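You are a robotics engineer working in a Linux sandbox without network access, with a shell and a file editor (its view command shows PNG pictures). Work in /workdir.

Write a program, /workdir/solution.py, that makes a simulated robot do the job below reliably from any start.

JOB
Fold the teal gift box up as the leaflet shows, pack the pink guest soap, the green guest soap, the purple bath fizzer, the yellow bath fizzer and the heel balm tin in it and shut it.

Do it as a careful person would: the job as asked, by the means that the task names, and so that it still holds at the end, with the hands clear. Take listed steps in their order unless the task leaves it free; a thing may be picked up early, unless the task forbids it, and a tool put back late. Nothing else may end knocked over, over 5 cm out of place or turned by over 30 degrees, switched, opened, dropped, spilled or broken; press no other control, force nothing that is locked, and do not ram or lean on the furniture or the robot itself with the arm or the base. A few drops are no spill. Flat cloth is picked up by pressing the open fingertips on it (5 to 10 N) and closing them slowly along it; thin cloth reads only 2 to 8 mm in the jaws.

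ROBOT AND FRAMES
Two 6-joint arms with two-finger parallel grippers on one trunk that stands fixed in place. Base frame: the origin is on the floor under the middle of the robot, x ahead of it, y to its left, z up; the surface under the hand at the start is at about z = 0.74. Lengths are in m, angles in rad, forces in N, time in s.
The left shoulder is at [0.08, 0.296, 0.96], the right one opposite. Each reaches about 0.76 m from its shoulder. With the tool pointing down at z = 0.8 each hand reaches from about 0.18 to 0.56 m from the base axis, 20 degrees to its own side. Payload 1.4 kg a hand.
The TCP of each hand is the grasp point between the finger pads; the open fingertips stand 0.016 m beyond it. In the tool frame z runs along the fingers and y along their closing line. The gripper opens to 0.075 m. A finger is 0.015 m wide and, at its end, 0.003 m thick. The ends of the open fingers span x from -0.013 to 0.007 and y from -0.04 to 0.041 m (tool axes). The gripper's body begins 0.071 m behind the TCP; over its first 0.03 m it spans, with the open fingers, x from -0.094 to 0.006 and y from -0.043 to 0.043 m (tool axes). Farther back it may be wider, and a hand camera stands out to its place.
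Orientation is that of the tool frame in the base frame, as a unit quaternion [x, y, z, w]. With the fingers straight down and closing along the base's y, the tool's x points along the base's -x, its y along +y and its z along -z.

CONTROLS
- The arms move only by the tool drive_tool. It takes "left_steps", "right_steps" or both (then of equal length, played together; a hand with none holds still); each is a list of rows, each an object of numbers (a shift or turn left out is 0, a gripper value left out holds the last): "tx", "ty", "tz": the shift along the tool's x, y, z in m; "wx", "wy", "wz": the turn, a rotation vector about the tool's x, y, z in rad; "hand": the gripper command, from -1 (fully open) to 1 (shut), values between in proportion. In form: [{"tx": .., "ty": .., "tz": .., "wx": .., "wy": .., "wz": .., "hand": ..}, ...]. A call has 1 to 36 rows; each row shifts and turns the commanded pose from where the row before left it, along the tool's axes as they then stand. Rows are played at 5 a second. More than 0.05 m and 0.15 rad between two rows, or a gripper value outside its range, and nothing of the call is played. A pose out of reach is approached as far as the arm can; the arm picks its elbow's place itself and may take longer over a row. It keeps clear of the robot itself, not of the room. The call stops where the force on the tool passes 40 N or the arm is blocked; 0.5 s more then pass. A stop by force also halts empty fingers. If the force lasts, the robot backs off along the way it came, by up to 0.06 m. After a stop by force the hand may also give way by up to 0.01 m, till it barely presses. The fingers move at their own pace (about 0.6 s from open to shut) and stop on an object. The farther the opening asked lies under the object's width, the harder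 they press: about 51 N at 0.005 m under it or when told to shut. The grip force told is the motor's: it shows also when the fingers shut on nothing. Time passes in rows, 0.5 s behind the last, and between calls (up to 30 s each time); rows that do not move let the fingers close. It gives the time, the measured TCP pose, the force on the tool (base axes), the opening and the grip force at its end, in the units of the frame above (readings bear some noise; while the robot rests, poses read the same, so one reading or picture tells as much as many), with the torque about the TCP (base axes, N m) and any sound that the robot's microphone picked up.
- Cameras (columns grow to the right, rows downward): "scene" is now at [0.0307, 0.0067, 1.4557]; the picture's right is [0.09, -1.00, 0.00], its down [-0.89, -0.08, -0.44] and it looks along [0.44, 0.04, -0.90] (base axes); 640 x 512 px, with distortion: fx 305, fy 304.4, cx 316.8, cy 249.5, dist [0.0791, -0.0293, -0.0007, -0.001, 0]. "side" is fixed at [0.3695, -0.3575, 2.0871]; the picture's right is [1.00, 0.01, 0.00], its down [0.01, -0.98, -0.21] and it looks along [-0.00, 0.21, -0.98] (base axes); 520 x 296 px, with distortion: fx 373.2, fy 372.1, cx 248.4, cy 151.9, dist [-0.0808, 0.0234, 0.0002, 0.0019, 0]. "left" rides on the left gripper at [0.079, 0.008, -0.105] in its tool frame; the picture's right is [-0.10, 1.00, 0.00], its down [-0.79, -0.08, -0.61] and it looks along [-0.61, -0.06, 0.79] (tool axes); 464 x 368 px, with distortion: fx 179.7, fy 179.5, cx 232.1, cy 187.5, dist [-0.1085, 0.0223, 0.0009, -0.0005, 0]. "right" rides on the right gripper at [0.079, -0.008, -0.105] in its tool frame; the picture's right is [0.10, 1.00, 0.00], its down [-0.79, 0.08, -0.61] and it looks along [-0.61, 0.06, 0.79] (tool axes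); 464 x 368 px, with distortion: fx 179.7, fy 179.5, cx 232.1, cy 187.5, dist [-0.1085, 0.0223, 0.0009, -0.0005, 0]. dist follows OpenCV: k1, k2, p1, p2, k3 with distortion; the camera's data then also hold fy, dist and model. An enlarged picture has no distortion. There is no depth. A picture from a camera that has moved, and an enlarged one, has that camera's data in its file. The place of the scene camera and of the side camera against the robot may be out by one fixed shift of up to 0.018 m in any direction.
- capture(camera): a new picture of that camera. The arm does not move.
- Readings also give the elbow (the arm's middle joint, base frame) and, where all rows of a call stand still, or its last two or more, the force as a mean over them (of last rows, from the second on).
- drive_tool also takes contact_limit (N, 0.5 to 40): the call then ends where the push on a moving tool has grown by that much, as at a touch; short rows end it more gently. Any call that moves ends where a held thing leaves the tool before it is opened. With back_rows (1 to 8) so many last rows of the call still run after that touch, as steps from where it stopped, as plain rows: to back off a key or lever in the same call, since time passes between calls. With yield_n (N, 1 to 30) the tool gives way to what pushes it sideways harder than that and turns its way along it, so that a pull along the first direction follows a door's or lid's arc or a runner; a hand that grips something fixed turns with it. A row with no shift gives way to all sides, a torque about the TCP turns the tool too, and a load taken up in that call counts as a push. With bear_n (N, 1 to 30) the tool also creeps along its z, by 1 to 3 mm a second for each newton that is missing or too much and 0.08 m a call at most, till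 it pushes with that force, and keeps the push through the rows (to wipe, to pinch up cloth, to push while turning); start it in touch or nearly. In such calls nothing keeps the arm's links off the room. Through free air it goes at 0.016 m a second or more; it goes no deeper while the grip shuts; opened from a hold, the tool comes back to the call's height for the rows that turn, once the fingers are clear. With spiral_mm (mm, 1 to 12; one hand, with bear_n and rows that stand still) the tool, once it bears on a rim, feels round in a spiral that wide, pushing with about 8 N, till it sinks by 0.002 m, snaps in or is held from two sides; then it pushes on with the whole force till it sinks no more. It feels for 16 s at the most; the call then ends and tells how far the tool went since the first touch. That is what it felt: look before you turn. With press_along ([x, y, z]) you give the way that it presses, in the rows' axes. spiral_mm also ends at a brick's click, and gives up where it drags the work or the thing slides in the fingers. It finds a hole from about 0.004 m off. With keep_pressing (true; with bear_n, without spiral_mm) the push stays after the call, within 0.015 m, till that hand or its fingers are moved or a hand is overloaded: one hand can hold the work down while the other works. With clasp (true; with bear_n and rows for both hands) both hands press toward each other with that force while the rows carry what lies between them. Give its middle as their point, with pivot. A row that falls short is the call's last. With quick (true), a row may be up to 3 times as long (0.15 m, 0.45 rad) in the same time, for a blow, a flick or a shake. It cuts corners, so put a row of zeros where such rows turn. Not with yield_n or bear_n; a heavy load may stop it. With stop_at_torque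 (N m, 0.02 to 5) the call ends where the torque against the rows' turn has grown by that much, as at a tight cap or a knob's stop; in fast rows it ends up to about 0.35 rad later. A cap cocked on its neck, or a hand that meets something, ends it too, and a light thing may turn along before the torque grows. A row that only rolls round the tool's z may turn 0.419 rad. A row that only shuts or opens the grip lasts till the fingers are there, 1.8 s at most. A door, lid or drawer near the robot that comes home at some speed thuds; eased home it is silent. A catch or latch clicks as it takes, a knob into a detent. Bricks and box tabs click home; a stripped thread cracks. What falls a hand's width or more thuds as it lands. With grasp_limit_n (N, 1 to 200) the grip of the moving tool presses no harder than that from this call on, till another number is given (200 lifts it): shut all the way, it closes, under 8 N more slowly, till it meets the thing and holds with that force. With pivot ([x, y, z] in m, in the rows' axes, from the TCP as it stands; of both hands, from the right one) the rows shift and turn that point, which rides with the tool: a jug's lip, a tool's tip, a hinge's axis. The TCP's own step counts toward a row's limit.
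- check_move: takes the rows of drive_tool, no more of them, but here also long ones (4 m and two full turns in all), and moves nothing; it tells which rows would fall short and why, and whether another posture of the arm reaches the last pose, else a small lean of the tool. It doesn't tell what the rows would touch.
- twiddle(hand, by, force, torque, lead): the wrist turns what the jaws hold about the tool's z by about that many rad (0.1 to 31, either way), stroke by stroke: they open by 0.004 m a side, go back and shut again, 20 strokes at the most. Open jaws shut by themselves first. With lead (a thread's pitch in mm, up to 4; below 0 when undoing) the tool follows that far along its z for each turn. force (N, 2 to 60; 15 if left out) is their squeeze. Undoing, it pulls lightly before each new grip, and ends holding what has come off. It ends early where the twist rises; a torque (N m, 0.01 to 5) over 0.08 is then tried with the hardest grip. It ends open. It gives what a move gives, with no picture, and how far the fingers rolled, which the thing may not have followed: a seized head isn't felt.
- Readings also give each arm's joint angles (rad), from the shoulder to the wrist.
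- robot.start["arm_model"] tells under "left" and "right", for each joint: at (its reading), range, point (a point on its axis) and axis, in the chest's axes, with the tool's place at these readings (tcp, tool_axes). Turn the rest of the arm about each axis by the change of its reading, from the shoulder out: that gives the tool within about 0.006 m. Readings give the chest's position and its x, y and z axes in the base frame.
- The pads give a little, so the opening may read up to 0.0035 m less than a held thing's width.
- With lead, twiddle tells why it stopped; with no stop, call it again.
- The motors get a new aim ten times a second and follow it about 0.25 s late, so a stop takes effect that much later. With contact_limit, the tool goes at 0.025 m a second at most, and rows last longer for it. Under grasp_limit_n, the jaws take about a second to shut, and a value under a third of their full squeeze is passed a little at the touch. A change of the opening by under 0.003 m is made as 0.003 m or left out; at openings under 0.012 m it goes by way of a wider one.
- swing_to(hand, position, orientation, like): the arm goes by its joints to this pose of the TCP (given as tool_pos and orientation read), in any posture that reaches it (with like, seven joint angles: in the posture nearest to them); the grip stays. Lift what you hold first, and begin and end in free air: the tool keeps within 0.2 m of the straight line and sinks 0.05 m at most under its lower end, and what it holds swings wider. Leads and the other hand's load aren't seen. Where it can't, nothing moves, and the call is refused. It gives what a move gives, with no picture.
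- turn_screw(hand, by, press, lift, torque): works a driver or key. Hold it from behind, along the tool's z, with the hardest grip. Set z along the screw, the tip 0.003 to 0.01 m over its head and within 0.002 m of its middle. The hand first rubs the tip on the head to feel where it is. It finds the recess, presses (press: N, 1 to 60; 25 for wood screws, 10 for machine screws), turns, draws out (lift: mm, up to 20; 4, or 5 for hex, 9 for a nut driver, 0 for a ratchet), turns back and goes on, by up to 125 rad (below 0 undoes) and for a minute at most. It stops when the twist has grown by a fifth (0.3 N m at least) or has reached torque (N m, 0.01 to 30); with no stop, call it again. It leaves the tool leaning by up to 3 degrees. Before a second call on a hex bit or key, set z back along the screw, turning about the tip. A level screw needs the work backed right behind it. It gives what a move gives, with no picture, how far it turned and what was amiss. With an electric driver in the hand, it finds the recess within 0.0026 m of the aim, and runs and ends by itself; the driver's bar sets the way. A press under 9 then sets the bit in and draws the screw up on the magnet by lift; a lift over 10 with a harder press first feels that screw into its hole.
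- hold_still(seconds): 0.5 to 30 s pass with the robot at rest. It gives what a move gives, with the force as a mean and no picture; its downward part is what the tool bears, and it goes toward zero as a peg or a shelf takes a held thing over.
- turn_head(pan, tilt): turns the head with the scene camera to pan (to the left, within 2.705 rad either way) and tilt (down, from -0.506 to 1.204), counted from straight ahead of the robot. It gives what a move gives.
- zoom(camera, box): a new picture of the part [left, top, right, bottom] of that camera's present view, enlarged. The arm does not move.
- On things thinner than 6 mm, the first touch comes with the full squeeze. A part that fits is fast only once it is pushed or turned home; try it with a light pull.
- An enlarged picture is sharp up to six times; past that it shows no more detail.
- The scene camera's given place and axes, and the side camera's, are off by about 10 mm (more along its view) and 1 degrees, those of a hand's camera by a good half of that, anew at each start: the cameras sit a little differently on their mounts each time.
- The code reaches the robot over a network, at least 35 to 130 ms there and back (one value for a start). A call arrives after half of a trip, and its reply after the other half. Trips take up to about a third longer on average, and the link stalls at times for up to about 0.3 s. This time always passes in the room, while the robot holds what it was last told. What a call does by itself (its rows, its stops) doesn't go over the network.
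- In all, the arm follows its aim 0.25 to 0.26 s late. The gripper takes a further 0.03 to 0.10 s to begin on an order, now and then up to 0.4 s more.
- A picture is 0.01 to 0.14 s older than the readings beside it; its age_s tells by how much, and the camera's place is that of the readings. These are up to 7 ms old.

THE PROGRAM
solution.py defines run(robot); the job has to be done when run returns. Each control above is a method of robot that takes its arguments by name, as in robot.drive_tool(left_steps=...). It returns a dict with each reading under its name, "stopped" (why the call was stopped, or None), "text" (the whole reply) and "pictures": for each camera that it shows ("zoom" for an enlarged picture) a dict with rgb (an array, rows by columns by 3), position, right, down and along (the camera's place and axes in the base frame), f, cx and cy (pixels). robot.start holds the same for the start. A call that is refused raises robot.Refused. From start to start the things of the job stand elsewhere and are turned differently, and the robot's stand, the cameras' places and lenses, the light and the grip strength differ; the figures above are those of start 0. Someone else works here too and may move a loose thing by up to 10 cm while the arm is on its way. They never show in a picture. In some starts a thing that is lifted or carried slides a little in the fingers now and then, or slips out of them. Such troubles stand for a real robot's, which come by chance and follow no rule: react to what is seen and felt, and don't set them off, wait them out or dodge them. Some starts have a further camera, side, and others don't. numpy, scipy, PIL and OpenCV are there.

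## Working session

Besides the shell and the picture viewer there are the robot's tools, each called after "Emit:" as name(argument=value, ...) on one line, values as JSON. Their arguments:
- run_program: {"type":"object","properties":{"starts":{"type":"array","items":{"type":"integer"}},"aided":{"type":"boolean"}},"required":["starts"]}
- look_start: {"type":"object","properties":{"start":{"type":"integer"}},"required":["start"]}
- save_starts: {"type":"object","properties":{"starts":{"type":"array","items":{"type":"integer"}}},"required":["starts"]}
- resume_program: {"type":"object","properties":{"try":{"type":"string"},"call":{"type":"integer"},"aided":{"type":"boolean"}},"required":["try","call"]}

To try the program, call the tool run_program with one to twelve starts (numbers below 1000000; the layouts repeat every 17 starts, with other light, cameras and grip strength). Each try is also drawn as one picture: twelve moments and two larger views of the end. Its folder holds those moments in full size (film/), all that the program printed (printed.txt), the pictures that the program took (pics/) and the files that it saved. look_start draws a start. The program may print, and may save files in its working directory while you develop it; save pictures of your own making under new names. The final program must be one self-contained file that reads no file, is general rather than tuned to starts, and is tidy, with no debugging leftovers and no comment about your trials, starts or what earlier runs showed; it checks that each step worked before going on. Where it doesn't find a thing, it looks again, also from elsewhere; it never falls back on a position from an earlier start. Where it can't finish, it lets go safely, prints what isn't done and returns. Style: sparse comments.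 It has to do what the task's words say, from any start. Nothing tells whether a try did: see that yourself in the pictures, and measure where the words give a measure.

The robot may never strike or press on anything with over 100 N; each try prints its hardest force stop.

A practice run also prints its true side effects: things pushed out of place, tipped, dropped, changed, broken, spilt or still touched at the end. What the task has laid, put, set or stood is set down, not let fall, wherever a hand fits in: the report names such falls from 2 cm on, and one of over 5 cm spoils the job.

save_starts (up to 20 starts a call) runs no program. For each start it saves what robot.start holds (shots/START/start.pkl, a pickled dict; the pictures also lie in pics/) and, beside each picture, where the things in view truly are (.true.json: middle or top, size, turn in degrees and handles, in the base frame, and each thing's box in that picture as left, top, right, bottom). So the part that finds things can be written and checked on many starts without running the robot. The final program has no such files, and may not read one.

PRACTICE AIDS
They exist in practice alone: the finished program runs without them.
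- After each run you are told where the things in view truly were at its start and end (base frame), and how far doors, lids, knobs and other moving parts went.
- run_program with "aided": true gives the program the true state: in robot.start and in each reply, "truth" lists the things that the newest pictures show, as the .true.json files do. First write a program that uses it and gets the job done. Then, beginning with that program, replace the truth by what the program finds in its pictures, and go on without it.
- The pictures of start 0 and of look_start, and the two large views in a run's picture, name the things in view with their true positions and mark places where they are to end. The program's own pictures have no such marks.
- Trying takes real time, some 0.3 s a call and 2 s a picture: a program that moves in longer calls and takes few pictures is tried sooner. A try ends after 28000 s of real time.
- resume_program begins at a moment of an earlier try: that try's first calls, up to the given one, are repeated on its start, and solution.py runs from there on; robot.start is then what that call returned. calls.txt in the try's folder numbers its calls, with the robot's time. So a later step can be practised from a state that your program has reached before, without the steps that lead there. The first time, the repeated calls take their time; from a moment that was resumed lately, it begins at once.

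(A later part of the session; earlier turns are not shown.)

Emit:
run_program(starts=[35,54,43,40,22,25,27,29,24,19], aided=true)

```text
start 35: the program ran to its end; ended at 1096 s after 572 calls; force stops 0; side effects: none; picture: runs/099_start35/film.png
truly, at the start (base frame, m): teal gift box middle [0.427, -0.32, 0.741], turned 178.0 degrees; pink guest soap middle [0.6, -0.019, 0.753], turned 95.0 degrees; teal gift box inside top [0.427, -0.322, 0.743], turned 178.0 degrees; green guest soap middle [0.516, 0.061, 0.753], turned 95.0 degrees; purple bath fizzer middle [0.598, 0.063, 0.753], turned 92.0 degrees; yellow bath fizzer middle [0.518, -0.021, 0.753], turned 92.0 degrees; heel balm tin middle [0.437, 0.017, 0.753], turned 92.0 degrees; teal gift box right side middle [0.31, -0.315, 0.741], turned to 0.0 degrees (shut 90.0, open 0.0); teal gift box front wall middle [0.432, -0.213, 0.741], turned to -0.0 degrees (shut 90.0, open 0.0); teal gift box right front ear middle [0.315, -0.208, 0.741], turned to -0.0 degrees (shut 90.0, open 0.0); teal gift box wall top middle [0.433, -0.184, 0.741], turned to -0.0 degrees (shut 90.0, open 0.0); teal gift box inner wall middle [0.434, -0.156, 0.741], turned to -0.0 degrees (shut 90.0, open 0.0); teal gift box back wall middle [0.423, -0.427, 0.741], turned to -0.0 degrees (shut 90.0, open 0.0); teal gift box right back ear middle [0.306, -0.422, 0.741], turned to 0.0 degrees (shut 90.0, open 0.0); teal gift box left side middle [0.544, -0.325, 0.741], turned to 0.0 degrees (shut 90.0, open 0.0); teal gift box left front ear middle [0.548, -0.218, 0.741], turned to -0.0 degrees (shut 90.0, open 0.0)
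truly, at the end (base frame, m): teal gift box middle [0.401, -0.174, 0.741], turned -177.0 degrees; pink guest soap middle [0.36, -0.137, 0.752], turned 89.0 degrees; teal gift box inside top [0.401, -0.175, 0.743], turned -177.0 degrees; green guest soap middle [0.432, -0.136, 0.752], turned 95.0 degrees; purple bath fizzer middle [0.4, -0.219, 0.752], turned 88.0 degrees; yellow bath fizzer middle [0.346, -0.207, 0.752], turned 85.0 degrees; heel balm tin middle [0.455, -0.2, 0.752], turned 95.0 degrees; teal gift box right back ear middle [0.342, -0.255, 0.767], turned to 89.5 degrees (shut 90.0, open 0.0); teal gift box back wall middle [0.405, -0.256, 0.767], turned to 87.7 degrees (shut 90.0, open 0.0); teal gift box left back ear middle [0.468, -0.249, 0.767], turned to 89.5 degrees (shut 90.0, open 0.0); teal gift box right lid wing middle [0.318, -0.182, 0.77], turned to 101.0 degrees (shut 90.0, open 0.0); teal gift box right side middle [0.31, -0.178, 0.767], turned to 89.7 degrees (shut 90.0, open 0.0); teal gift box lid middle [0.402, -0.181, 0.789], turned to 94.7 degrees (shut 90.0, open 0.0)
truly, parts that move: teal gift box right side turns from 90 (shut) to 0 (open) degrees: 0 at the start, 0 to 143.7 on the way, 89.7 at the end; teal gift box front wall turns from 90 (shut) to 0 (open) degrees: -0 at the start, -0.1 to 91.1 on the way, 89.4 at the end; teal gift box right front ear turns from 90 (shut) to 0 (open) degrees: -0 at the start, -16 to 149.4 on the way, 89.6 at the end; teal gift box wall top turns from 90 (shut) to 0 (open) degrees: -0 at the start, -0.3 to 96.9 on the way, 91 at the end; teal gift box inner wall turns from 90 (shut) to 0 (open) degrees: -0 at the start, -0 to 108.6 on the way, 88.2 at the end; teal gift box back wall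 turns from 90 (shut) to 0 (open) degrees: -0 at the start, -1.1 to 90.5 on the way, 87.7 at the end; teal gift box right back ear turns from 90 (shut) to 0 (open) degrees: 0 at the start, -16.3 to 148.8 on the way, 89.5 at the end; teal gift box left side turns from 90 (shut) to 0 (open) degrees: 0 at the start, 0 to 143.4 on the way, 90.7 at the end
1@62 2@69 3@148 4@195 5@222 6@260 7@395 8@422 9@512 10@559 11@572

start 54: the program ran to its end; ended at 1238 s after 628 calls; force stops 1, the hardest at 40 N; side effects: none; picture: runs/099_start54/film.png
truly, at the start (base frame, m): teal gift box middle [0.299, -0.21, 0.741], turned 177.0 degrees; pink guest soap middle [0.466, 0.097, 0.753], turned 99.0 degrees; teal gift box inside top [0.299, -0.212, 0.743], turned 177.0 degrees; green guest soap middle [0.376, 0.17, 0.753], turned 99.0 degrees; purple bath fizzer middle [0.458, 0.179, 0.753], turned 96.0 degrees; yellow bath fizzer middle [0.385, 0.089, 0.753], turned 96.0 degrees; heel balm tin middle [0.301, 0.12, 0.753], turned 96.0 degrees; teal gift box front wall middle [0.305, -0.103, 0.741], turned to -0.0 degrees (shut 90.0, open 0.0); teal gift box wall top middle [0.307, -0.074, 0.741], turned to -0.0 degrees (shut 90.0, open 0.0); soap tray middle [0.383, 0.129, 0.745], turned 96.0 degrees; teal gift box inner wall middle [0.309, -0.046, 0.741], turned to -0.0 degrees (shut 90.0, open 0.0); teal gift box left front ear middle [0.422, -0.11, 0.741], turned to -0.0 degrees (shut 90.0, open 0.0); teal gift box right front ear middle [0.189, -0.096, 0.741], turned to -0.0 degrees (shut 90.0, open 0.0); teal gift box left side middle [0.416, -0.217, 0.741], turned to 0.0 degrees (shut 90.0, open 0.0); teal gift box right side middle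 [0.182, -0.203, 0.741], turned to 0.0 degrees (shut 90.0, open 0.0); teal gift box back wall middle [0.293, -0.317, 0.741], turned to -0.0 degrees (shut 90.0, open 0.0)
truly, at the end (base frame, m): teal gift box middle [0.398, -0.086, 0.741], turned -179.0 degrees; pink guest soap middle [0.36, -0.059, 0.752], turned 91.0 degrees; teal gift box inside top [0.398, -0.088, 0.743], turned -179.0 degrees; green guest soap middle [0.433, -0.06, 0.752], turned 91.0 degrees; purple bath fizzer middle [0.398, -0.123, 0.752], turned 97.0 degrees; yellow bath fizzer middle [0.35, -0.114, 0.752], turned 97.0 degrees; heel balm tin middle [0.454, -0.113, 0.752], turned 112.0 degrees; soap tray middle [0.383, 0.129, 0.745], turned 96.0 degrees; yellow t-shirt middle [0.609, 0.349, 0.782], its own corners (two of the hem, then the upper outer ends) [[0.609, 0.423, 0.745], [0.623, 0.35, 0.745], [0.516, 0.296, 0.745], [0.694, 0.399, 0.745]], the middle of its top edge [0.6, 0.27, 0.751], 19% lying open; small washing basket middle [0.61, 0.35, 0.782], turned 180.0 degrees; teal gift box wall top middle [0.397, -0.008, 0.792], turned to 90.8 degrees (shut 90.0, open 0.0); teal gift box right front ear middle [0.335, -0.009, 0.767], turned to 89.6 degrees (shut 90.0, open 0.0); teal gift box front wall middle [0.397, -0.005, 0.767], turned to 89.4 degrees (shut 90.0, open 0.0); teal gift box inner wall middle [0.397, -0.012, 0.767], turned to 88.4 degrees (shut 90.0, open 0.0); teal gift box lid flap middle [0.398, -0.016, 0.765], turned to 86.7 degrees (shut 90.0, open 0.0); teal gift box left front ear middle [0.459, -0.007, 0.767], turned to 89.6 degrees (shut 90.0, open 0.0)
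truly, parts that move: teal gift box front wall turns from 90 (shut) to 0 (open) degrees: -0 at the start, -0.1 to 91.9 on the way, 89.4 at the end; teal gift box wall top turns from 90 (shut) to 0 (open) degrees: -0 at the start, -0.3 to 92.9 on the way, 90.8 at the end; teal gift box inner wall turns from 90 (shut) to 0 (open) degrees: -0 at the start, -0 to 109.5 on the way, 88.4 at the end; teal gift box left front ear turns from 90 (shut) to 0 (open) degrees: -0 at the start, -9.2 to 147.8 on the way, 89.6 at the end; teal gift box right front ear turns from 90 (shut) to 0 (open) degrees: -0 at the start, -5.2 to 149.8 on the way, 89.6 at the end; teal gift box left side turns from 90 (shut) to 0 (open) degrees: 0 at the start, 0 to 140.6 on the way, 90.9 at the end; teal gift box right side turns from 90 (shut) to 0 (open) degrees: 0 at the start, 0 to 138.2 on the way, 89.5 at the end; teal gift box back wall turns from 90 (shut) to 0 (open) degrees: -0 at the start, -0.3 to 90.5 on the way, 89.2 at the end
1@62 2@63 3@170 4@212 5@232 6@297 7@461 8@488 9@579 10@626 11@628

start 43: the program ran to its end; ended at 1152 s after 609 calls; force stops 0; side effects: none; picture: runs/099_start43/film.png
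truly, at the start (base frame, m): teal gift box middle [0.463, -0.099, 0.741], turned -150.0 degrees; pink guest soap middle [0.41, 0.27, 0.753], turned -87.0 degrees; teal gift box inside top [0.464, -0.1, 0.743], turned -150.0 degrees; green guest soap middle [0.492, 0.188, 0.753], turned -87.0 degrees; purple bath fizzer middle [0.41, 0.188, 0.753], turned -90.0 degrees; yellow bath fizzer middle [0.492, 0.27, 0.753], turned -90.0 degrees; heel balm tin middle [0.572, 0.23, 0.753], turned -90.0 degrees; teal gift box right front ear middle [0.308, -0.064, 0.741], turned to -0.0 degrees (shut 90.0, open 0.0); teal gift box right side middle [0.361, -0.157, 0.741], turned to 0.0 degrees (shut 90.0, open 0.0); teal gift box wall top middle [0.395, 0.019, 0.741], turned to -0.0 degrees (shut 90.0, open 0.0); teal gift box inner wall middle [0.381, 0.044, 0.741], turned to -0.0 degrees (shut 90.0, open 0.0); teal gift box front wall middle [0.409, -0.006, 0.741], turned to -0.0 degrees (shut 90.0, open 0.0); teal gift box right back ear middle [0.415, -0.25, 0.741], turned to 0.0 degrees (shut 90.0, open 0.0); teal gift box left front ear middle [0.511, 0.053, 0.741], turned to -0.0 degrees (shut 90.0, open 0.0); teal gift box back wall middle [0.516, -0.192, 0.741], turned to -0.0 degrees (shut 90.0, open 0.0); teal gift box left side middle [0.564, -0.04, 0.741], turned to 0.0 degrees (shut 90.0, open 0.0)
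truly, at the end (base frame, m): teal gift box middle [0.405, -0.08, 0.741], turned -179.0 degrees; pink guest soap middle [0.369, -0.052, 0.752], turned -89.0 degrees; teal gift box inside top [0.405, -0.081, 0.743], turned -179.0 degrees; green guest soap middle [0.437, -0.049, 0.752], turned -87.0 degrees; purple bath fizzer middle [0.399, -0.111, 0.752], turned -87.0 degrees; yellow bath fizzer middle [0.353, -0.106, 0.752], turned -89.0 degrees; heel balm tin middle [0.453, -0.102, 0.752], turned -89.0 degrees; soap tray middle [0.49, 0.23, 0.745], turned -90.0 degrees; teal gift box wall top middle [0.404, -0.001, 0.792], turned to 90.9 degrees (shut 90.0, open 0.0); teal gift box right front ear middle [0.341, -0.002, 0.767], turned to 89.6 degrees (shut 90.0, open 0.0); teal gift box front wall middle [0.404, 0.002, 0.767], turned to 89.4 degrees (shut 90.0, open 0.0); teal gift box inner wall middle [0.404, -0.005, 0.767], turned to 88.3 degrees (shut 90.0, open 0.0); teal gift box lid flap middle [0.404, -0.009, 0.766], turned to 86.9 degrees (shut 90.0, open 0.0); teal gift box left front ear middle [0.466, 0.0, 0.767], turned to 89.6 degrees (shut 90.0, open 0.0)
truly, parts that move: teal gift box right front ear turns from 90 (shut) to 0 (open) degrees: -0 at the start, -1.2 to 149.6 on the way, 89.6 at the end; teal gift box right side turns from 90 (shut) to 0 (open) degrees: 0 at the start, 0 to 135.3 on the way, 89.5 at the end; teal gift box wall top turns from 90 (shut) to 0 (open) degrees: -0 at the start, -1.3 to 92.4 on the way, 90.9 at the end; teal gift box inner wall turns from 90 (shut) to 0 (open) degrees: -0 at the start, -0 to 105.7 on the way, 88.3 at the end; teal gift box front wall turns from 90 (shut) to 0 (open) degrees: -0 at the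 start, -0.1 to 92.1 on the way, 89.4 at the end; teal gift box right back ear turns from 90 (shut) to 0 (open) degrees: 0 at the start, -1.2 to 148 on the way, 89.5 at the end; teal gift box left front ear turns from 90 (shut) to 0 (open) degrees: -0 at the start, -11.4 to 149.6 on the way, 89.6 at the end; teal gift box back wall turns from 90 (shut) to 0 (open) degrees: -0 at the start, -0.3 to 90.5 on the way, 88.8 at the end
1@62 2@63 3@180 4@233 5@252 6@291 7@425 8@452 9@560 10@607 11@609

start 40: the program ran to its end; ended at 1243 s after 647 calls; force stops 0; side effects: none; picture: runs/099_start40/film.png
truly, at the start (base frame, m): teal gift box middle [0.485, -0.113, 0.741], turned -159.0 degrees; pink guest soap middle [0.41, 0.22, 0.753], turned -87.0 degrees; teal gift box inside top [0.486, -0.114, 0.743], turned -159.0 degrees; green guest soap middle [0.492, 0.138, 0.753], turned -87.0 degrees; purple bath fizzer middle [0.41, 0.138, 0.753], turned -90.0 degrees; yellow bath fizzer middle [0.492, 0.22, 0.753], turned -90.0 degrees; heel balm tin middle [0.572, 0.18, 0.753], turned -90.0 degrees; soap tray middle [0.49, 0.18, 0.745], turned -90.0 degrees; teal gift box right front ear middle [0.337, -0.055, 0.741], turned to -0.0 degrees (shut 90.0, open 0.0); teal gift box inner wall middle [0.425, 0.04, 0.741], turned to -0.0 degrees (shut 90.0, open 0.0); teal gift box right side middle [0.376, -0.155, 0.741], turned to 0.0 degrees (shut 90.0, open 0.0); teal gift box wall top middle [0.436, 0.014, 0.741], turned to -0.0 degrees (shut 90.0, open 0.0); teal gift box front wall middle [0.446, -0.013, 0.741], turned to -0.0 degrees (shut 90.0, open 0.0); teal gift box left front ear middle [0.555, 0.03, 0.741], turned to -0.0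 degrees (shut 90.0, open 0.0); teal gift box right back ear middle [0.415, -0.255, 0.741], turned to 0.0 degrees (shut 90.0, open 0.0); teal gift box back wall middle [0.524, -0.213, 0.741], turned to -0.0 degrees (shut 90.0, open 0.0)
truly, at the end (base frame, m): teal gift box middle [0.396, -0.081, 0.741], turned -178.0 degrees; pink guest soap middle [0.359, -0.057, 0.752], turned -88.0 degrees; teal gift box inside top [0.396, -0.083, 0.743], turned -178.0 degrees; green guest soap middle [0.43, -0.053, 0.752], turned -86.0 degrees; purple bath fizzer middle [0.396, -0.117, 0.752], turned -88.0 degrees; yellow bath fizzer middle [0.346, -0.112, 0.752], turned -88.0 degrees; heel balm tin middle [0.445, -0.104, 0.752], turned -87.0 degrees; soap tray middle [0.491, 0.184, 0.745], turned -89.0 degrees; teal gift box wall top middle [0.393, -0.003, 0.792], turned to 92.5 degrees (shut 90.0, open 0.0); teal gift box right front ear middle [0.331, -0.005, 0.767], turned to 89.6 degrees (shut 90.0, open 0.0); teal gift box front wall middle [0.393, 0.001, 0.767], turned to 89.5 degrees (shut 90.0, open 0.0); teal gift box inner wall middle [0.393, -0.006, 0.767], turned to 86.7 degrees (shut 90.0, open 0.0); teal gift box lid flap middle [0.393, -0.011, 0.765], turned to 85.0 degrees (shut 90.0, open 0.0); teal gift box left front ear middle [0.455, 0.0, 0.767], turned to 89.6 degrees (shut 90.0, open 0.0)
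truly, parts that move: teal gift box right front ear turns from 90 (shut) to 0 (open) degrees: -0 at the start, -13.5 to 150.4 on the way, 89.6 at the end; teal gift box inner wall turns from 90 (shut) to 0 (open) degrees: -0 at the start, -0 to 106.7 on the way, 86.7 at the end; teal gift box right side turns from 90 (shut) to 0 (open) degrees: 0 at the start, 0 to 142.8 on the way, 90.5 at the end; teal gift box wall top turns from 90 (shut) to 0 (open) degrees: -0 at the start, -0.5 to 94.9 on the way, 92.5 at the end; teal gift box front wall turns from 90 (shut) to 0 (open) degrees: -0 at the start, -0.1 to 91.3 on the way, 89.5 at the end; teal gift box left front ear turns from 90 (shut) to 0 (open) degrees: -0 at the start, -13.4 to 151 on the way, 89.6 at the end; teal gift box right back ear turns from 90 (shut) to 0 (open) degrees: 0 at the start, -13.7 to 148.4 on the way, 89.5 at the end; teal gift box back wall turns from 90 (shut) to 0 (open) degrees: -0 at the start, -0.2 to 90.5 on the way, 87.7 at the end
1@62 2@63 3@204 4@248 5@267 6@307 7@486 8@512 9@598 10@645 11@647

start 22: the program ran to its end; ended at 1267 s after 669 calls; force stops 0; side effects: none; picture: runs/099_start22/film.png
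truly, at the start (base frame, m): teal gift box middle [0.441, -0.243, 0.741], turned 174.0 degrees; pink guest soap middle [0.451, 0.084, 0.753], turned -82.0 degrees; teal gift box inside top [0.441, -0.245, 0.743], turned 174.0 degrees; green guest soap middle [0.54, 0.009, 0.753], turned -82.0 degrees; purple bath fizzer middle [0.458, 0.002, 0.753], turned -85.0 degrees; yellow bath fizzer middle [0.532, 0.091, 0.753], turned -85.0 degrees; heel balm tin middle [0.616, 0.059, 0.753], turned -85.0 degrees; teal gift box right front ear middle [0.336, -0.124, 0.741], turned to -0.0 degrees (shut 90.0, open 0.0); teal gift box right side middle [0.325, -0.231, 0.741], turned to 0.0 degrees (shut 90.0, open 0.0); teal gift box right back ear middle [0.314, -0.337, 0.741], turned to 0.0 degrees (shut 90.0, open 0.0); teal gift box front wall middle [0.453, -0.136, 0.741], turned to -0.0 degrees (shut 90.0, open 0.0); teal gift box wall top middle [0.455, -0.108, 0.741], turned to -0.0 degrees (shut 90.0, open 0.0); teal gift box inner wall middle [0.458, -0.079, 0.741], turned to -0.0 degrees (shut 90.0, open 0.0); teal gift box back wall middle [0.43, -0.35, 0.741], turned to -0.0 degrees (shut 90.0, open 0.0); teal gift box right lid wing middle [0.313, -0.443, 0.741], turned to 0.0 degrees (shut 90.0, open 0.0); teal gift box left front ear middle [0.569, -0.148, 0.741], turned to -0.0 degrees (shut 90.0, open 0.0)
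truly, at the end (base frame, m): teal gift box middle [0.397, -0.14, 0.741], turned -179.0 degrees; pink guest soap middle [0.36, -0.106, 0.752], turned -90.0 degrees; green guest soap middle [0.43, -0.104, 0.752], turned -87.0 degrees; purple bath fizzer middle [0.396, -0.179, 0.752], turned -85.0 degrees; yellow bath fizzer middle [0.345, -0.166, 0.752], turned -86.0 degrees; heel balm tin middle [0.45, -0.164, 0.752], turned -82.0 degrees; teal gift box right back ear middle [0.335, -0.22, 0.767], turned to 89.5 degrees (shut 90.0, open 0.0); teal gift box back wall middle [0.399, -0.223, 0.767], turned to 87.7 degrees (shut 90.0, open 0.0); teal gift box left back ear middle [0.461, -0.217, 0.767], turned to 89.5 degrees (shut 90.0, open 0.0); soap tray middle [0.529, 0.055, 0.745], turned -85.0 degrees
truly, parts that move: teal gift box right front ear turns from 90 (shut) to 0 (open) degrees: -0 at the start, -7.5 to 148.5 on the way, 89.6 at the end; teal gift box right side turns from 90 (shut) to 0 (open) degrees: 0 at the start, 0 to 139.8 on the way, 89.7 at the end; teal gift box right back ear turns from 90 (shut) to 0 (open) degrees: 0 at the start, -7.8 to 149.3 on the way, 89.5 at the end; teal gift box front wall turns from 90 (shut) to 0 (open) degrees: -0 at the start, -0.6 to 91.3 on the way, 89.5 at the end; teal gift box wall top turns from 90 (shut) to 0 (open) degrees: -0 at the start, -1.7 to 96.8 on the way, 91.9 at the end; teal gift box inner wall turns from 90 (shut) to 0 (open) degrees: -0 at the start, -0 to 106.6 on the way, 87.3 at the end; teal gift box back wall turns from 90 (shut) to 0 (open) degrees: -0 at the start, -0.2 to 90.5 on the way, 87.7 at the end; teal gift box right lid wing turns from 90 (shut) to 0 (open) degrees: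 0 at the start, 0 to 172 on the way, 101.6 at the end
1@62 2@69 3@188 4@256 5@283 6@323 7@493 8@521 9@605 10@654 11@669

start 25: the program ran to its end; ended at 1130 s after 574 calls; force stops 0; side effects: none; picture: runs/099_start25/film.png
truly, at the start (base frame, m): teal gift box middle [0.42, -0.257, 0.741], turned 175.0 degrees; pink guest soap middle [0.36, 0.07, 0.753], turned -87.0 degrees; teal gift box inside top [0.42, -0.259, 0.743], turned 175.0 degrees; green guest soap middle [0.442, -0.012, 0.753], turned -87.0 degrees; purple bath fizzer middle [0.36, -0.012, 0.753], turned -90.0 degrees; yellow bath fizzer middle [0.442, 0.07, 0.753], turned -90.0 degrees; heel balm tin middle [0.522, 0.03, 0.753], turned -90.0 degrees; teal gift box right side middle [0.304, -0.246, 0.741], turned to 0.0 degrees (shut 90.0, open 0.0); teal gift box right front ear middle [0.314, -0.139, 0.741], turned to -0.0 degrees (shut 90.0, open 0.0); teal gift box front wall middle [0.43, -0.15, 0.741], turned to -0.0 degrees (shut 90.0, open 0.0); teal gift box right back ear middle [0.294, -0.353, 0.741], turned to 0.0 degrees (shut 90.0, open 0.0); teal gift box wall top middle [0.433, -0.121, 0.741], turned to -0.0 degrees (shut 90.0, open 0.0); teal gift box inner wall middle [0.435, -0.093, 0.741], turned to -0.0 degrees (shut 90.0, open 0.0); teal gift box back wall middle [0.411, -0.364, 0.741], turned to -0.0 degrees (shut 90.0, open 0.0); teal gift box left side middle [0.537, -0.268, 0.741], turned to 0.0 degrees (shut 90.0, open 0.0); teal gift box left front ear middle [0.547, -0.16, 0.741], turned to -0.0 degrees (shut 90.0, open 0.0)
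truly, at the end (base frame, m): teal gift box middle [0.399, -0.156, 0.741], turned -179.0 degrees; pink guest soap middle [0.361, -0.125, 0.752], turned -91.0 degrees; teal gift box inside top [0.399, -0.158, 0.743], turned -179.0 degrees; green guest soap middle [0.433, -0.123, 0.752], turned -85.0 degrees; purple bath fizzer middle [0.398, -0.196, 0.752], turned -89.0 degrees; yellow bath fizzer middle [0.345, -0.185, 0.752], turned -77.0 degrees; heel balm tin middle [0.447, -0.183, 0.752], turned -87.0 degrees; teal gift box right back ear middle [0.337, -0.236, 0.767], turned to 89.5 degrees (shut 90.0, open 0.0); teal gift box back wall middle [0.4, -0.239, 0.767], turned to 88.3 degrees (shut 90.0, open 0.0); soap tray middle [0.439, 0.032, 0.745], turned -89.0 degrees; teal gift box left back ear middle [0.463, -0.234, 0.767], turned to 89.5 degrees (shut 90.0, open 0.0); teal gift box right lid wing middle [0.316, -0.162, 0.77], turned to 101.8 degrees (shut 90.0, open 0.0); teal gift box lid middle [0.399, -0.163, 0.789], turned to 94.1 degrees (shut 90.0, open 0.0); yellow t-shirt middle [0.709, 0.249, 0.782], its own corners (two of the hem, then the upper outer ends) [[0.709, 0.323, 0.745], [0.723, 0.25, 0.745], [0.616, 0.196, 0.745], [0.794, 0.299, 0.745]], the middle of its top edge [0.7, 0.17, 0.751], 19% lying open; teal gift box right side middle [0.307, -0.158, 0.767], turned to 89.6 degrees (shut 90.0, open 0.0)
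truly, parts that move: teal gift box right side turns from 90 (shut) to 0 (open) degrees: 0 at the start, 0 to 139.3 on the way, 89.6 at the end; teal gift box right front ear turns from 90 (shut) to 0 (open) degrees: -0 at the start, -6.7 to 149.4 on the way, 89.6 at the end; teal gift box front wall turns from 90 (shut) to 0 (open) degrees: -0 at the start, -0.2 to 91.5 on the way, 89.4 at the end; teal gift box right back ear turns from 90 (shut) to 0 (open) degrees: 0 at the start, -6.8 to 148.8 on the way, 89.5 at the end; teal gift box wall top turns from 90 (shut) to 0 (open) degrees: -0 at the start, -0.3 to 95.9 on the way, 91.1 at the end; teal gift box inner wall turns from 90 (shut) to 0 (open) degrees: -0 at the start, -0 to 106.5 on the way, 88.1 at the end; teal gift box back wall turns from 90 (shut) to 0 (open) degrees: -0 at the start, -0.2 to 90.5 on the way, 88.3 at the end; teal gift box left side turns from 90 (shut) to 0 (open) degrees: 0 at the start, 0 to 143.8 on the way, 90.5 at the end
1@62 2@70 3@167 4@210 5@229 6@268 7@400 8@427 9@512 10@560 11@574

start 27: the program ran to its end; ended at 1124 s after 584 calls; force stops 1, the hardest at 41 N; side effects: none; picture: runs/099_start27/film.png
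truly, at the start (base frame, m): teal gift box middle [0.466, -0.238, 0.741], turned -172.0 degrees; pink guest soap middle [0.393, 0.106, 0.753], turned -85.0 degrees; teal gift box inside top [0.466, -0.239, 0.743], turned -172.0 degrees; green guest soap middle [0.479, 0.027, 0.753], turned -85.0 degrees; purple bath fizzer middle [0.397, 0.024, 0.753], turned -88.0 degrees; yellow bath fizzer middle [0.475, 0.109, 0.753], turned -88.0 degrees; heel balm tin middle [0.557, 0.072, 0.753], turned -88.0 degrees; teal gift box right front ear middle [0.335, -0.148, 0.741], turned to -0.0 degrees (shut 90.0, open 0.0); teal gift box right side middle [0.35, -0.254, 0.741], turned to 0.0 degrees (shut 90.0, open 0.0); teal gift box wall top middle [0.447, -0.103, 0.741], turned to -0.0 degrees (shut 90.0, open 0.0); teal gift box front wall middle [0.451, -0.131, 0.741], turned to -0.0 degrees (shut 90.0, open 0.0); teal gift box inner wall middle [0.443, -0.075, 0.741], turned to -0.0 degrees (shut 90.0, open 0.0); teal gift box right back ear middle [0.365, -0.36, 0.741], turned to 0.0 degrees (shut 90.0, open 0.0); soap tray middle [0.475, 0.069, 0.745], turned -88.0 degrees; teal gift box left front ear middle [0.567, -0.115, 0.741], turned to -0.0 degrees (shut 90.0, open 0.0); teal gift box back wall middle [0.481, -0.344, 0.741], turned to -0.0 degrees (shut 90.0, open 0.0)
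truly, at the end (base frame, m): teal gift box middle [0.397, -0.09, 0.741], turned -179.0 degrees; pink guest soap middle [0.358, -0.066, 0.752], turned -89.0 degrees; teal gift box inside top [0.397, -0.092, 0.743], turned -179.0 degrees; green guest soap middle [0.431, -0.063, 0.752], turned -89.0 degrees; purple bath fizzer middle [0.396, -0.124, 0.752], turned -85.0 degrees; yellow bath fizzer middle [0.344, -0.116, 0.752], turned -87.0 degrees; heel balm tin middle [0.444, -0.115, 0.752], turned -87.0 degrees; soap tray middle [0.461, 0.092, 0.745], turned -88.0 degrees; teal gift box wall top middle [0.396, -0.012, 0.792], turned to 92.6 degrees (shut 90.0, open 0.0); teal gift box right front ear middle [0.333, -0.013, 0.767], turned to 89.6 degrees (shut 90.0, open 0.0); teal gift box front wall middle [0.396, -0.008, 0.767], turned to 89.4 degrees (shut 90.0, open 0.0); teal gift box inner wall middle [0.396, -0.016, 0.767], turned to 86.6 degrees (shut 90.0, open 0.0); teal gift box lid flap middle [0.396, -0.02, 0.765], turned to 85.0 degrees (shut 90.0, open 0.0); teal gift box right back ear middle [0.335, -0.17, 0.767], turned to 89.5 degrees (shut 90.0, open 0.0); yellow t-shirt middle [0.709, 0.3, 0.782], its own corners (two of the hem, then the upper outer ends) [[0.709, 0.373, 0.745], [0.723, 0.3, 0.745], [0.616, 0.246, 0.745], [0.794, 0.349, 0.745]], the middle of its top edge [0.7, 0.22, 0.751], 19% lying open; teal gift box back wall middle [0.399, -0.173, 0.767], turned to 87.7 degrees (shut 90.0, open 0.0)
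truly, parts that move: teal gift box right front ear turns from 90 (shut) to 0 (open) degrees: -0 at the start, -4.6 to 149.4 on the way, 89.6 at the end; teal gift box right side turns from 90 (shut) to 0 (open) degrees: 0 at the start, 0 to 137.8 on the way, 89.7 at the end; teal gift box wall top turns from 90 (shut) to 0 (open) degrees: -0 at the start, -1.3 to 99.8 on the way, 92.6 at the end; teal gift box front wall turns from 90 (shut) to 0 (open) degrees: -0 at the start, -0.4 to 91.6 on the way, 89.4 at the end; teal gift box inner wall turns from 90 (shut) to 0 (open) degrees: -0 at the start, -0 to 106.7 on the way, 86.6 at the end; teal gift box right back ear turns from 90 (shut) to 0 (open) degrees: 0 at the start, -4.7 to 147.3 on the way, 89.5 at the end; teal gift box left front ear turns from 90 (shut) to 0 (open) degrees: -0 at the start, -21.3 to 146.6 on the way, 89.6 at the end; teal gift box back wall turns from 90 (shut) to 0 (open) degrees: -0 at the start, -0.4 to 90.5 on the way, 87.7 at the end
1@62 2@70 3@157 4@202 5@220 6@255 7@425 8@453 9@535 10@582 11@584

start 29: the program ran to its end; ended at 1131 s after 587 calls; force stops 0; side effects: none; picture: runs/099_start29/film.png
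truly, at the start (base frame, m): teal gift box middle [0.471, -0.276, 0.741], turned 179.0 degrees; pink guest soap middle [0.41, 0.12, 0.753], turned -87.0 degrees; teal gift box inside top [0.471, -0.278, 0.743], turned 179.0 degrees; green guest soap middle [0.492, 0.038, 0.753], turned -87.0 degrees; purple bath fizzer middle [0.41, 0.038, 0.753], turned -90.0 degrees; yellow bath fizzer middle [0.492, 0.12, 0.753], turned -90.0 degrees; heel balm tin middle [0.572, 0.08, 0.753], turned -90.0 degrees; teal gift box right front ear middle [0.356, -0.167, 0.741], turned to -0.0 degrees (shut 90.0, open 0.0); teal gift box right side middle [0.354, -0.275, 0.741], turned to 0.0 degrees (shut 90.0, open 0.0); teal gift box wall top middle [0.473, -0.14, 0.741], turned to -0.0 degrees (shut 90.0, open 0.0); teal gift box inner wall middle [0.474, -0.112, 0.741], turned to -0.0 degrees (shut 90.0, open 0.0); teal gift box front wall middle [0.473, -0.169, 0.741], turned to -0.0 degrees (shut 90.0, open 0.0); teal gift box right back ear middle [0.352, -0.381, 0.741], turned to 0.0 degrees (shut 90.0, open 0.0); soap tray middle [0.49, 0.08, 0.745], turned -90.0 degrees; teal gift box left front ear middle [0.59, -0.171, 0.741], turned to -0.0 degrees (shut 90.0, open 0.0); teal gift box back wall middle [0.469, -0.384, 0.741], turned to -0.0 degrees (shut 90.0, open 0.0)
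truly, at the end (base frame, m): teal gift box middle [0.397, -0.106, 0.741], turned -179.0 degrees; pink guest soap middle [0.358, -0.08, 0.752], turned -88.0 degrees; teal gift box inside top [0.397, -0.108, 0.743], turned -179.0 degrees; green guest soap middle [0.429, -0.079, 0.752], turned -89.0 degrees; purple bath fizzer middle [0.395, -0.142, 0.752], turned -89.0 degrees; yellow bath fizzer middle [0.346, -0.134, 0.752], turned -88.0 degrees; heel balm tin middle [0.444, -0.13, 0.752], turned -88.0 degrees; soap tray middle [0.49, 0.081, 0.745], turned -90.0 degrees; teal gift box wall top middle [0.395, -0.028, 0.792], turned to 91.4 degrees (shut 90.0, open 0.0); teal gift box right front ear middle [0.333, -0.029, 0.767], turned to 89.6 degrees (shut 90.0, open 0.0); teal gift box front wall middle [0.395, -0.024, 0.767], turned to 89.5 degrees (shut 90.0, open 0.0); teal gift box inner wall middle [0.395, -0.032, 0.767], turned to 87.8 degrees (shut 90.0, open 0.0); teal gift box lid flap middle [0.395, -0.036, 0.766], turned to 85.4 degrees (shut 90.0, open 0.0); teal gift box right back ear middle [0.335, -0.186, 0.767], turned to 89.5 degrees (shut 90.0, open 0.0); teal gift box left front ear middle [0.457, -0.027, 0.767], turned to 89.6 degrees (shut 90.0, open 0.0); teal gift box back wall middle [0.399, -0.189, 0.767], turned to 87.7 degrees (shut 90.0, open 0.0)
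truly, parts that move: teal gift box right front ear turns from 90 (shut) to 0 (open) degrees: -0 at the start, -12 to 150.3 on the way, 89.6 at the end; teal gift box right side turns from 90 (shut) to 0 (open) degrees: 0 at the start, 0 to 141.9 on the way, 89.6 at the end; teal gift box wall top turns from 90 (shut) to 0 (open) degrees: -0 at the start, -0.8 to 96.6 on the way, 91.4 at the end; teal gift box inner wall turns from 90 (shut) to 0 (open) degrees: -0 at the start, -0 to 108.1 on the way, 87.8 at the end; teal gift box front wall turns from 90 (shut) to 0 (open) degrees: -0 at the start, -0.1 to 91.3 on the way, 89.5 at the end; teal gift box right back ear turns from 90 (shut) to 0 (open) degrees: 0 at the start, -12.2 to 149.3 on the way, 89.5 at the end; teal gift box left front ear turns from 90 (shut) to 0 (open) degrees: -0 at the start, -21 to 149.9 on the way, 89.6 at the end; teal gift box back wall turns from 90 (shut) to 0 (open) degrees: -0 at the start, -0.2 to 90.5 on the way, 87.7 at the end
1@62 2@69 3@167 4@222 5@242 6@280 7@415 8@440 9@524 10@572 11@587

start 24: the program ran to its end; ended at 1145 s after 593 calls; force stops 0; side effects: none; picture: runs/099_start24/film.png
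truly, at the start (base frame, m): teal gift box middle [0.474, -0.176, 0.741], turned -172.0 degrees; pink guest soap middle [0.41, 0.22, 0.753], turned -87.0 degrees; teal gift box inside top [0.474, -0.177, 0.743], turned -172.0 degrees; green guest soap middle [0.492, 0.138, 0.753], turned -87.0 degrees; purple bath fizzer middle [0.41, 0.138, 0.753], turned -90.0 degrees; yellow bath fizzer middle [0.492, 0.22, 0.753], turned -90.0 degrees; heel balm tin middle [0.572, 0.18, 0.753], turned -90.0 degrees; soap tray middle [0.49, 0.18, 0.745], turned -90.0 degrees; teal gift box right front ear middle [0.342, -0.087, 0.741], turned to -0.0 degrees (shut 90.0, open 0.0); teal gift box right side middle [0.358, -0.193, 0.741], turned to 0.0 degrees (shut 90.0, open 0.0); teal gift box inner wall middle [0.449, -0.013, 0.741], turned to -0.0 degrees (shut 90.0, open 0.0); teal gift box wall top middle [0.454, -0.041, 0.741], turned to -0.0 degrees (shut 90.0, open 0.0); teal gift box front wall middle [0.458, -0.069, 0.741], turned to -0.0 degrees (shut 90.0, open 0.0); teal gift box right back ear middle [0.374, -0.298, 0.741], turned to 0.0 degrees (shut 90.0, open 0.0); teal gift box left front ear middle [0.574, -0.052, 0.741], turned to -0.0 degrees (shut 90.0, open 0.0); teal gift box back wall middle [0.49, -0.282, 0.741], turned to -0.0 degrees (shut 90.0, open 0.0)
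truly, at the end (base frame, m): teal gift box middle [0.399, -0.088, 0.741], turned -180.0 degrees; pink guest soap middle [0.361, -0.059, 0.752], turned -88.0 degrees; teal gift box inside top [0.399, -0.089, 0.743], turned -180.0 degrees; green guest soap middle [0.431, -0.061, 0.752], turned -90.0 degrees; yellow bath fizzer middle [0.348, -0.116, 0.752], turned -89.0 degrees; heel balm tin middle [0.447, -0.114, 0.752], turned -89.0 degrees; soap tray middle [0.49, 0.18, 0.745], turned -90.0 degrees; teal gift box right front ear middle [0.336, -0.009, 0.767], turned to 89.6 degrees (shut 90.0, open 0.0); teal gift box wall top middle [0.399, -0.009, 0.792], turned to 92.9 degrees (shut 90.0, open 0.0); teal gift box front wall middle [0.399, -0.006, 0.767], turned to 89.5 degrees (shut 90.0, open 0.0); teal gift box inner wall middle [0.399, -0.013, 0.767], turned to 86.3 degrees (shut 90.0, open 0.0); teal gift box lid flap middle [0.399, -0.017, 0.766], turned to 85.3 degrees (shut 90.0, open 0.0); teal gift box right back ear middle [0.336, -0.166, 0.767], turned to 89.5 degrees (shut 90.0, open 0.0); teal gift box back wall middle [0.399, -0.17, 0.767], turned to 87.7 degrees (shut 90.0, open 0.0); teal gift box left front ear middle [0.461, -0.009, 0.767], turned to 89.6 degrees (shut 90.0, open 0.0)
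truly, parts that move: teal gift box right front ear turns from 90 (shut) to 0 (open) degrees: -0 at the start, -9.2 to 150 on the way, 89.6 at the end; teal gift box right side turns from 90 (shut) to 0 (open) degrees: 0 at the start, 0 to 140.6 on the way, 89.7 at the end; teal gift box inner wall turns from 90 (shut) to 0 (open) degrees: -0 at the start, -0 to 105.8 on the way, 86.3 at the end; teal gift box wall top turns from 90 (shut) to 0 (open) degrees: -0 at the start, -1.4 to 99.7 on the way, 92.9 at the end; teal gift box front wall turns from 90 (shut) to 0 (open) degrees: -0 at the start, -1 to 91.8 on the way, 89.5 at the end; teal gift box right back ear turns from 90 (shut) to 0 (open) degrees: 0 at the start, -9.4 to 146.7 on the way, 89.5 at the end; teal gift box left front ear turns from 90 (shut) to 0 (open) degrees: -0 at the start, -10.6 to 149.8 on the way, 89.6 at the end; teal gift box back wall turns from 90 (shut) to 0 (open) degrees: -0 at the start, -0.4 to 90.5 on the way, 87.7 at the end
1@62 2@63 3@161 4@223 5@251 6@287 7@428 8@455 9@542 10@591 11@593

start 19: the program ran to its end; ended at 1054 s after 545 calls; force stops 0; side effects: none; picture: runs/099_start19/film.png
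truly, at the start (base frame, m): teal gift box middle [0.42, -0.166, 0.741], turned 170.0 degrees; pink guest soap middle [0.31, 0.17, 0.753], turned -87.0 degrees; teal gift box inside top [0.42, -0.167, 0.743], turned 170.0 degrees; green guest soap middle [0.392, 0.088, 0.753], turned -87.0 degrees; purple bath fizzer middle [0.31, 0.088, 0.753], turned -90.0 degrees; yellow bath fizzer middle [0.392, 0.17, 0.753], turned -90.0 degrees; heel balm tin middle [0.472, 0.13, 0.753], turned -90.0 degrees; soap tray middle [0.39, 0.13, 0.745], turned -90.0 degrees; teal gift box right side middle [0.305, -0.144, 0.741], turned to 0.0 degrees (shut 90.0, open 0.0); teal gift box right front ear middle [0.325, -0.039, 0.741], turned to -0.0 degrees (shut 90.0, open 0.0); teal gift box right back ear middle [0.286, -0.249, 0.741], turned to 0.0 degrees (shut 90.0, open 0.0); teal gift box inner wall middle [0.45, -0.004, 0.741], turned to -0.0 degrees (shut 90.0, open 0.0); teal gift box front wall middle [0.44, -0.06, 0.741], turned to -0.0 degrees (shut 90.0, open 0.0); teal gift box wall top middle [0.445, -0.032, 0.741], turned to -0.0 degrees (shut 90.0, open 0.0); teal gift box back wall middle [0.401, -0.271, 0.741], turned to -0.0 degrees (shut 90.0, open 0.0); teal gift box right lid wing middle [0.276, -0.355, 0.741], turned to 0.0 degrees (shut 90.0, open 0.0)
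truly, at the end (base frame, m): teal gift box middle [0.398, -0.088, 0.741], turned -179.0 degrees; pink guest soap middle [0.363, -0.059, 0.752], turned -87.0 degrees; green guest soap middle [0.432, -0.059, 0.752], turned -87.0 degrees; purple bath fizzer middle [0.398, -0.123, 0.752], turned -88.0 degrees; yellow bath fizzer middle [0.349, -0.114, 0.752], turned -89.0 degrees; heel balm tin middle [0.448, -0.113, 0.752], turned -91.0 degrees; soap tray middle [0.39, 0.13, 0.745], turned -90.0 degrees; yellow t-shirt middle [0.659, 0.35, 0.782], its own corners (two of the hem, then the upper outer ends) [[0.659, 0.423, 0.745], [0.673, 0.35, 0.745], [0.566, 0.296, 0.745], [0.744, 0.399, 0.745]], the middle of its top edge [0.65, 0.27, 0.751], 19% lying open; teal gift box wall top middle [0.397, -0.009, 0.793], turned to 88.7 degrees (shut 90.0, open 0.0); small washing basket middle [0.66, 0.35, 0.782], turned -180.0 degrees; teal gift box front wall middle [0.397, -0.006, 0.767], turned to 89.4 degrees (shut 90.0, open 0.0); teal gift box inner wall middle [0.397, -0.013, 0.768], turned to 90.5 degrees (shut 90.0, open 0.0); teal gift box lid flap middle [0.397, -0.017, 0.765], turned to 86.8 degrees (shut 90.0, open 0.0); teal gift box left front ear middle [0.459, -0.009, 0.767], turned to 89.6 degrees (shut 90.0, open 0.0)
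truly, parts that move: teal gift box right side turns from 90 (shut) to 0 (open) degrees: 0 at the start, 0 to 142.5 on the way, 89.5 at the end; teal gift box right front ear turns from 90 (shut) to 0 (open) degrees: -0 at the start, -13.1 to 148.7 on the way, 89.6 at the end; teal gift box right back ear turns from 90 (shut) to 0 (open) degrees: 0 at the start, -13.3 to 148.9 on the way, 89.5 at the end; teal gift box inner wall turns from 90 (shut) to 0 (open) degrees: -0 at the start, -0.1 to 108.3 on the way, 90.5 at the end; teal gift box front wall turns from 90 (shut) to 0 (open) degrees: -0 at the start, -0.1 to 91.7 on the way, 89.4 at the end; teal gift box wall top turns from 90 (shut) to 0 (open) degrees: -0 at the start, -0.3 to 91.1 on the way, 88.7 at the end; teal gift box back wall turns from 90 (shut) to 0 (open) degrees: -0 at the start, -0.2 to 90.5 on the way, 89.2 at the end; teal gift box right lid wing turns from 90 (shut) to 0 (open) degrees: 0 at the start, 0 to 172 on the way, 101.9 at the end
1@62 2@63 3@141 4@185 5@203 6@241 7@376 8@401 9@497 10@543 11@545
```

```bash
cd /workdir; python sm.py 099
```

```text
099_start19 ||LWBsLWWB|Leeee|C|RhK|LWBsLWWBFLWBs|UP!|k!kpkpkpkpkp|TD|| flapmax 108 lid ['93'] {'back': '90', 'lid': '93'} ['back89', 'lid96/93']
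099_start22 |y|LWWBsBsLWWBB|LLBeeee|sC|RhK|LWWBFsLLWWBFLWBs|UP!|kpkpkpkpkp|TD|xy| flapmax 110 lid ['94'] {'back': '88', 'lid': '94'} ['back87', 'lid96']
099_start24 ||LWBsBsLWWB|LWWeeee|sC|RhK|LWBsLWWBFLWBs|UP!|kpkpkpkpkp|TD|| flapmax 107 lid ['92'] {'back': '88', 'lid': '94'} ['back87', 'lid96']
099_start25 |y|LWBsBsLWWB|Leeee|C|RhK|LWBsLWWBFLWBs|UP!|kpkpkpkpkp|TD|xy| flapmax 106 lid ['94'] {'back': '89', 'lid': '94'} ['back88', 'lid96']
099_start27 |y|LW!BsBsLWB|Leeee|C|RhK|LWWBFsLWWBFLWBs|UP!|kpkpkpkpkp|TD|| flapmax 108 lid ['95'] {'back': '87', 'lid': '95'} ['back87', 'lid96']
     #86 wedge r 4 (right hand): F at 41 
099_start29 |y|LWBsBsLWBB|LWeeee|C|RhK|LWWBsLWWBFLWBs|UP!|kpkpkpkpkp|TD|xy| flapmax 112 lid ['92'] {'back': '89', 'lid': '94'} ['back87', 'lid96']
099_start35 |y|LWBsLWWB|Leeee|sC|RhK|LWBsLWWBFLWBs|UP!|kpkpkpkpkp|TD|xy| flapmax 105 lid ['94'] {'back': '88', 'lid': '94'} ['back87', 'lid96']
099_start40 ||LLWWWBsBsLWWBB|Leeee|C|RhK|LWWBFsLWWWBFLWBs!s|UP!|kpkpkpkpkp|TD|| flapmax 110 lid ['94'] {'back': '89', 'lid': '94'} ['back87', 'lid96']
     #475 approach r 8 (right hand): the arm was blocked; the commanded pose is 
099_start43 ||LWWBsBBsLWWB|LLeeee|C|RhK|LWBsLWWBFLWBs|UP!|kpkp!kpkpkpk!kp|TD|| flapmax 111 lid ['93'] {'back': '88', 'lid': '93'} ['back88', 'lid96/93']
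099_start54 ||LWWsLWWBBsB|Leeee|C|Rh!RhK|LWWBFsLWWBFLWBs|UP!|kpkpkpk!kpkp|TD|| flapmax 114 lid ['93'] {'back': '90', 'lid': '93'} ['back89', 'lid96']
     #250 draw_home r 4 (right hand): F at 40 
```

```bash
cd /workdir && cat build.sh && awk 'length>120' src/*.py | head; ./build.sh final && wc solution.py && head -30 solution.py && python -c "import ast;ast.parse(open('solution.py').read())" && grep -n "truth\|open(\|pickle\|imwrite" solution.py | head
```

```text
#!/bin/bash
# build.sh final | build.sh [RESUME|-] [LAST] [mainfile]
cd /workdir
if [ "$1" = final ]; then cat src/*.py > solution.py; else
R=None; [ -n "$1" ] && [ "$1" != - ] && R="'$1'"
(cat src/*.py dev/shim.py; echo "RESUME=$R; LAST=${2:-None}; MAIN=None"; [ -n "$3" ] && cat $3) > solution.py; fi
python -m py_compile solution.py
 1749 10123 83548 solution.py
"""Folds the teal gift box, packs the five bath treats in it and shuts it.

Arms and cameras are reckoned in metres and radians, the work in millimetres and degrees. The box's
frame lies under the middle of its base, X away from the robot and Y toward the front wall."""
import re
from contextlib import suppress
from typing import NamedTuple

import cv2
import numpy as np
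from scipy.ndimage import map_coordinates
from scipy.optimize import least_squares
from scipy.spatial.transform import Rotation as Rot

HANDS = ('left', 'right')
TABLE = 0.74
TIP = np.array([0.001, 0.0, 0.016])
EX, EY, EZ = np.eye(3)


class Snag(Exception):
    """A move did not go through; the step may be tried again."""


class Stuck(Exception):
    """The job cannot go on."""


def unit(v):
    v = np.asarray(v, float)
```

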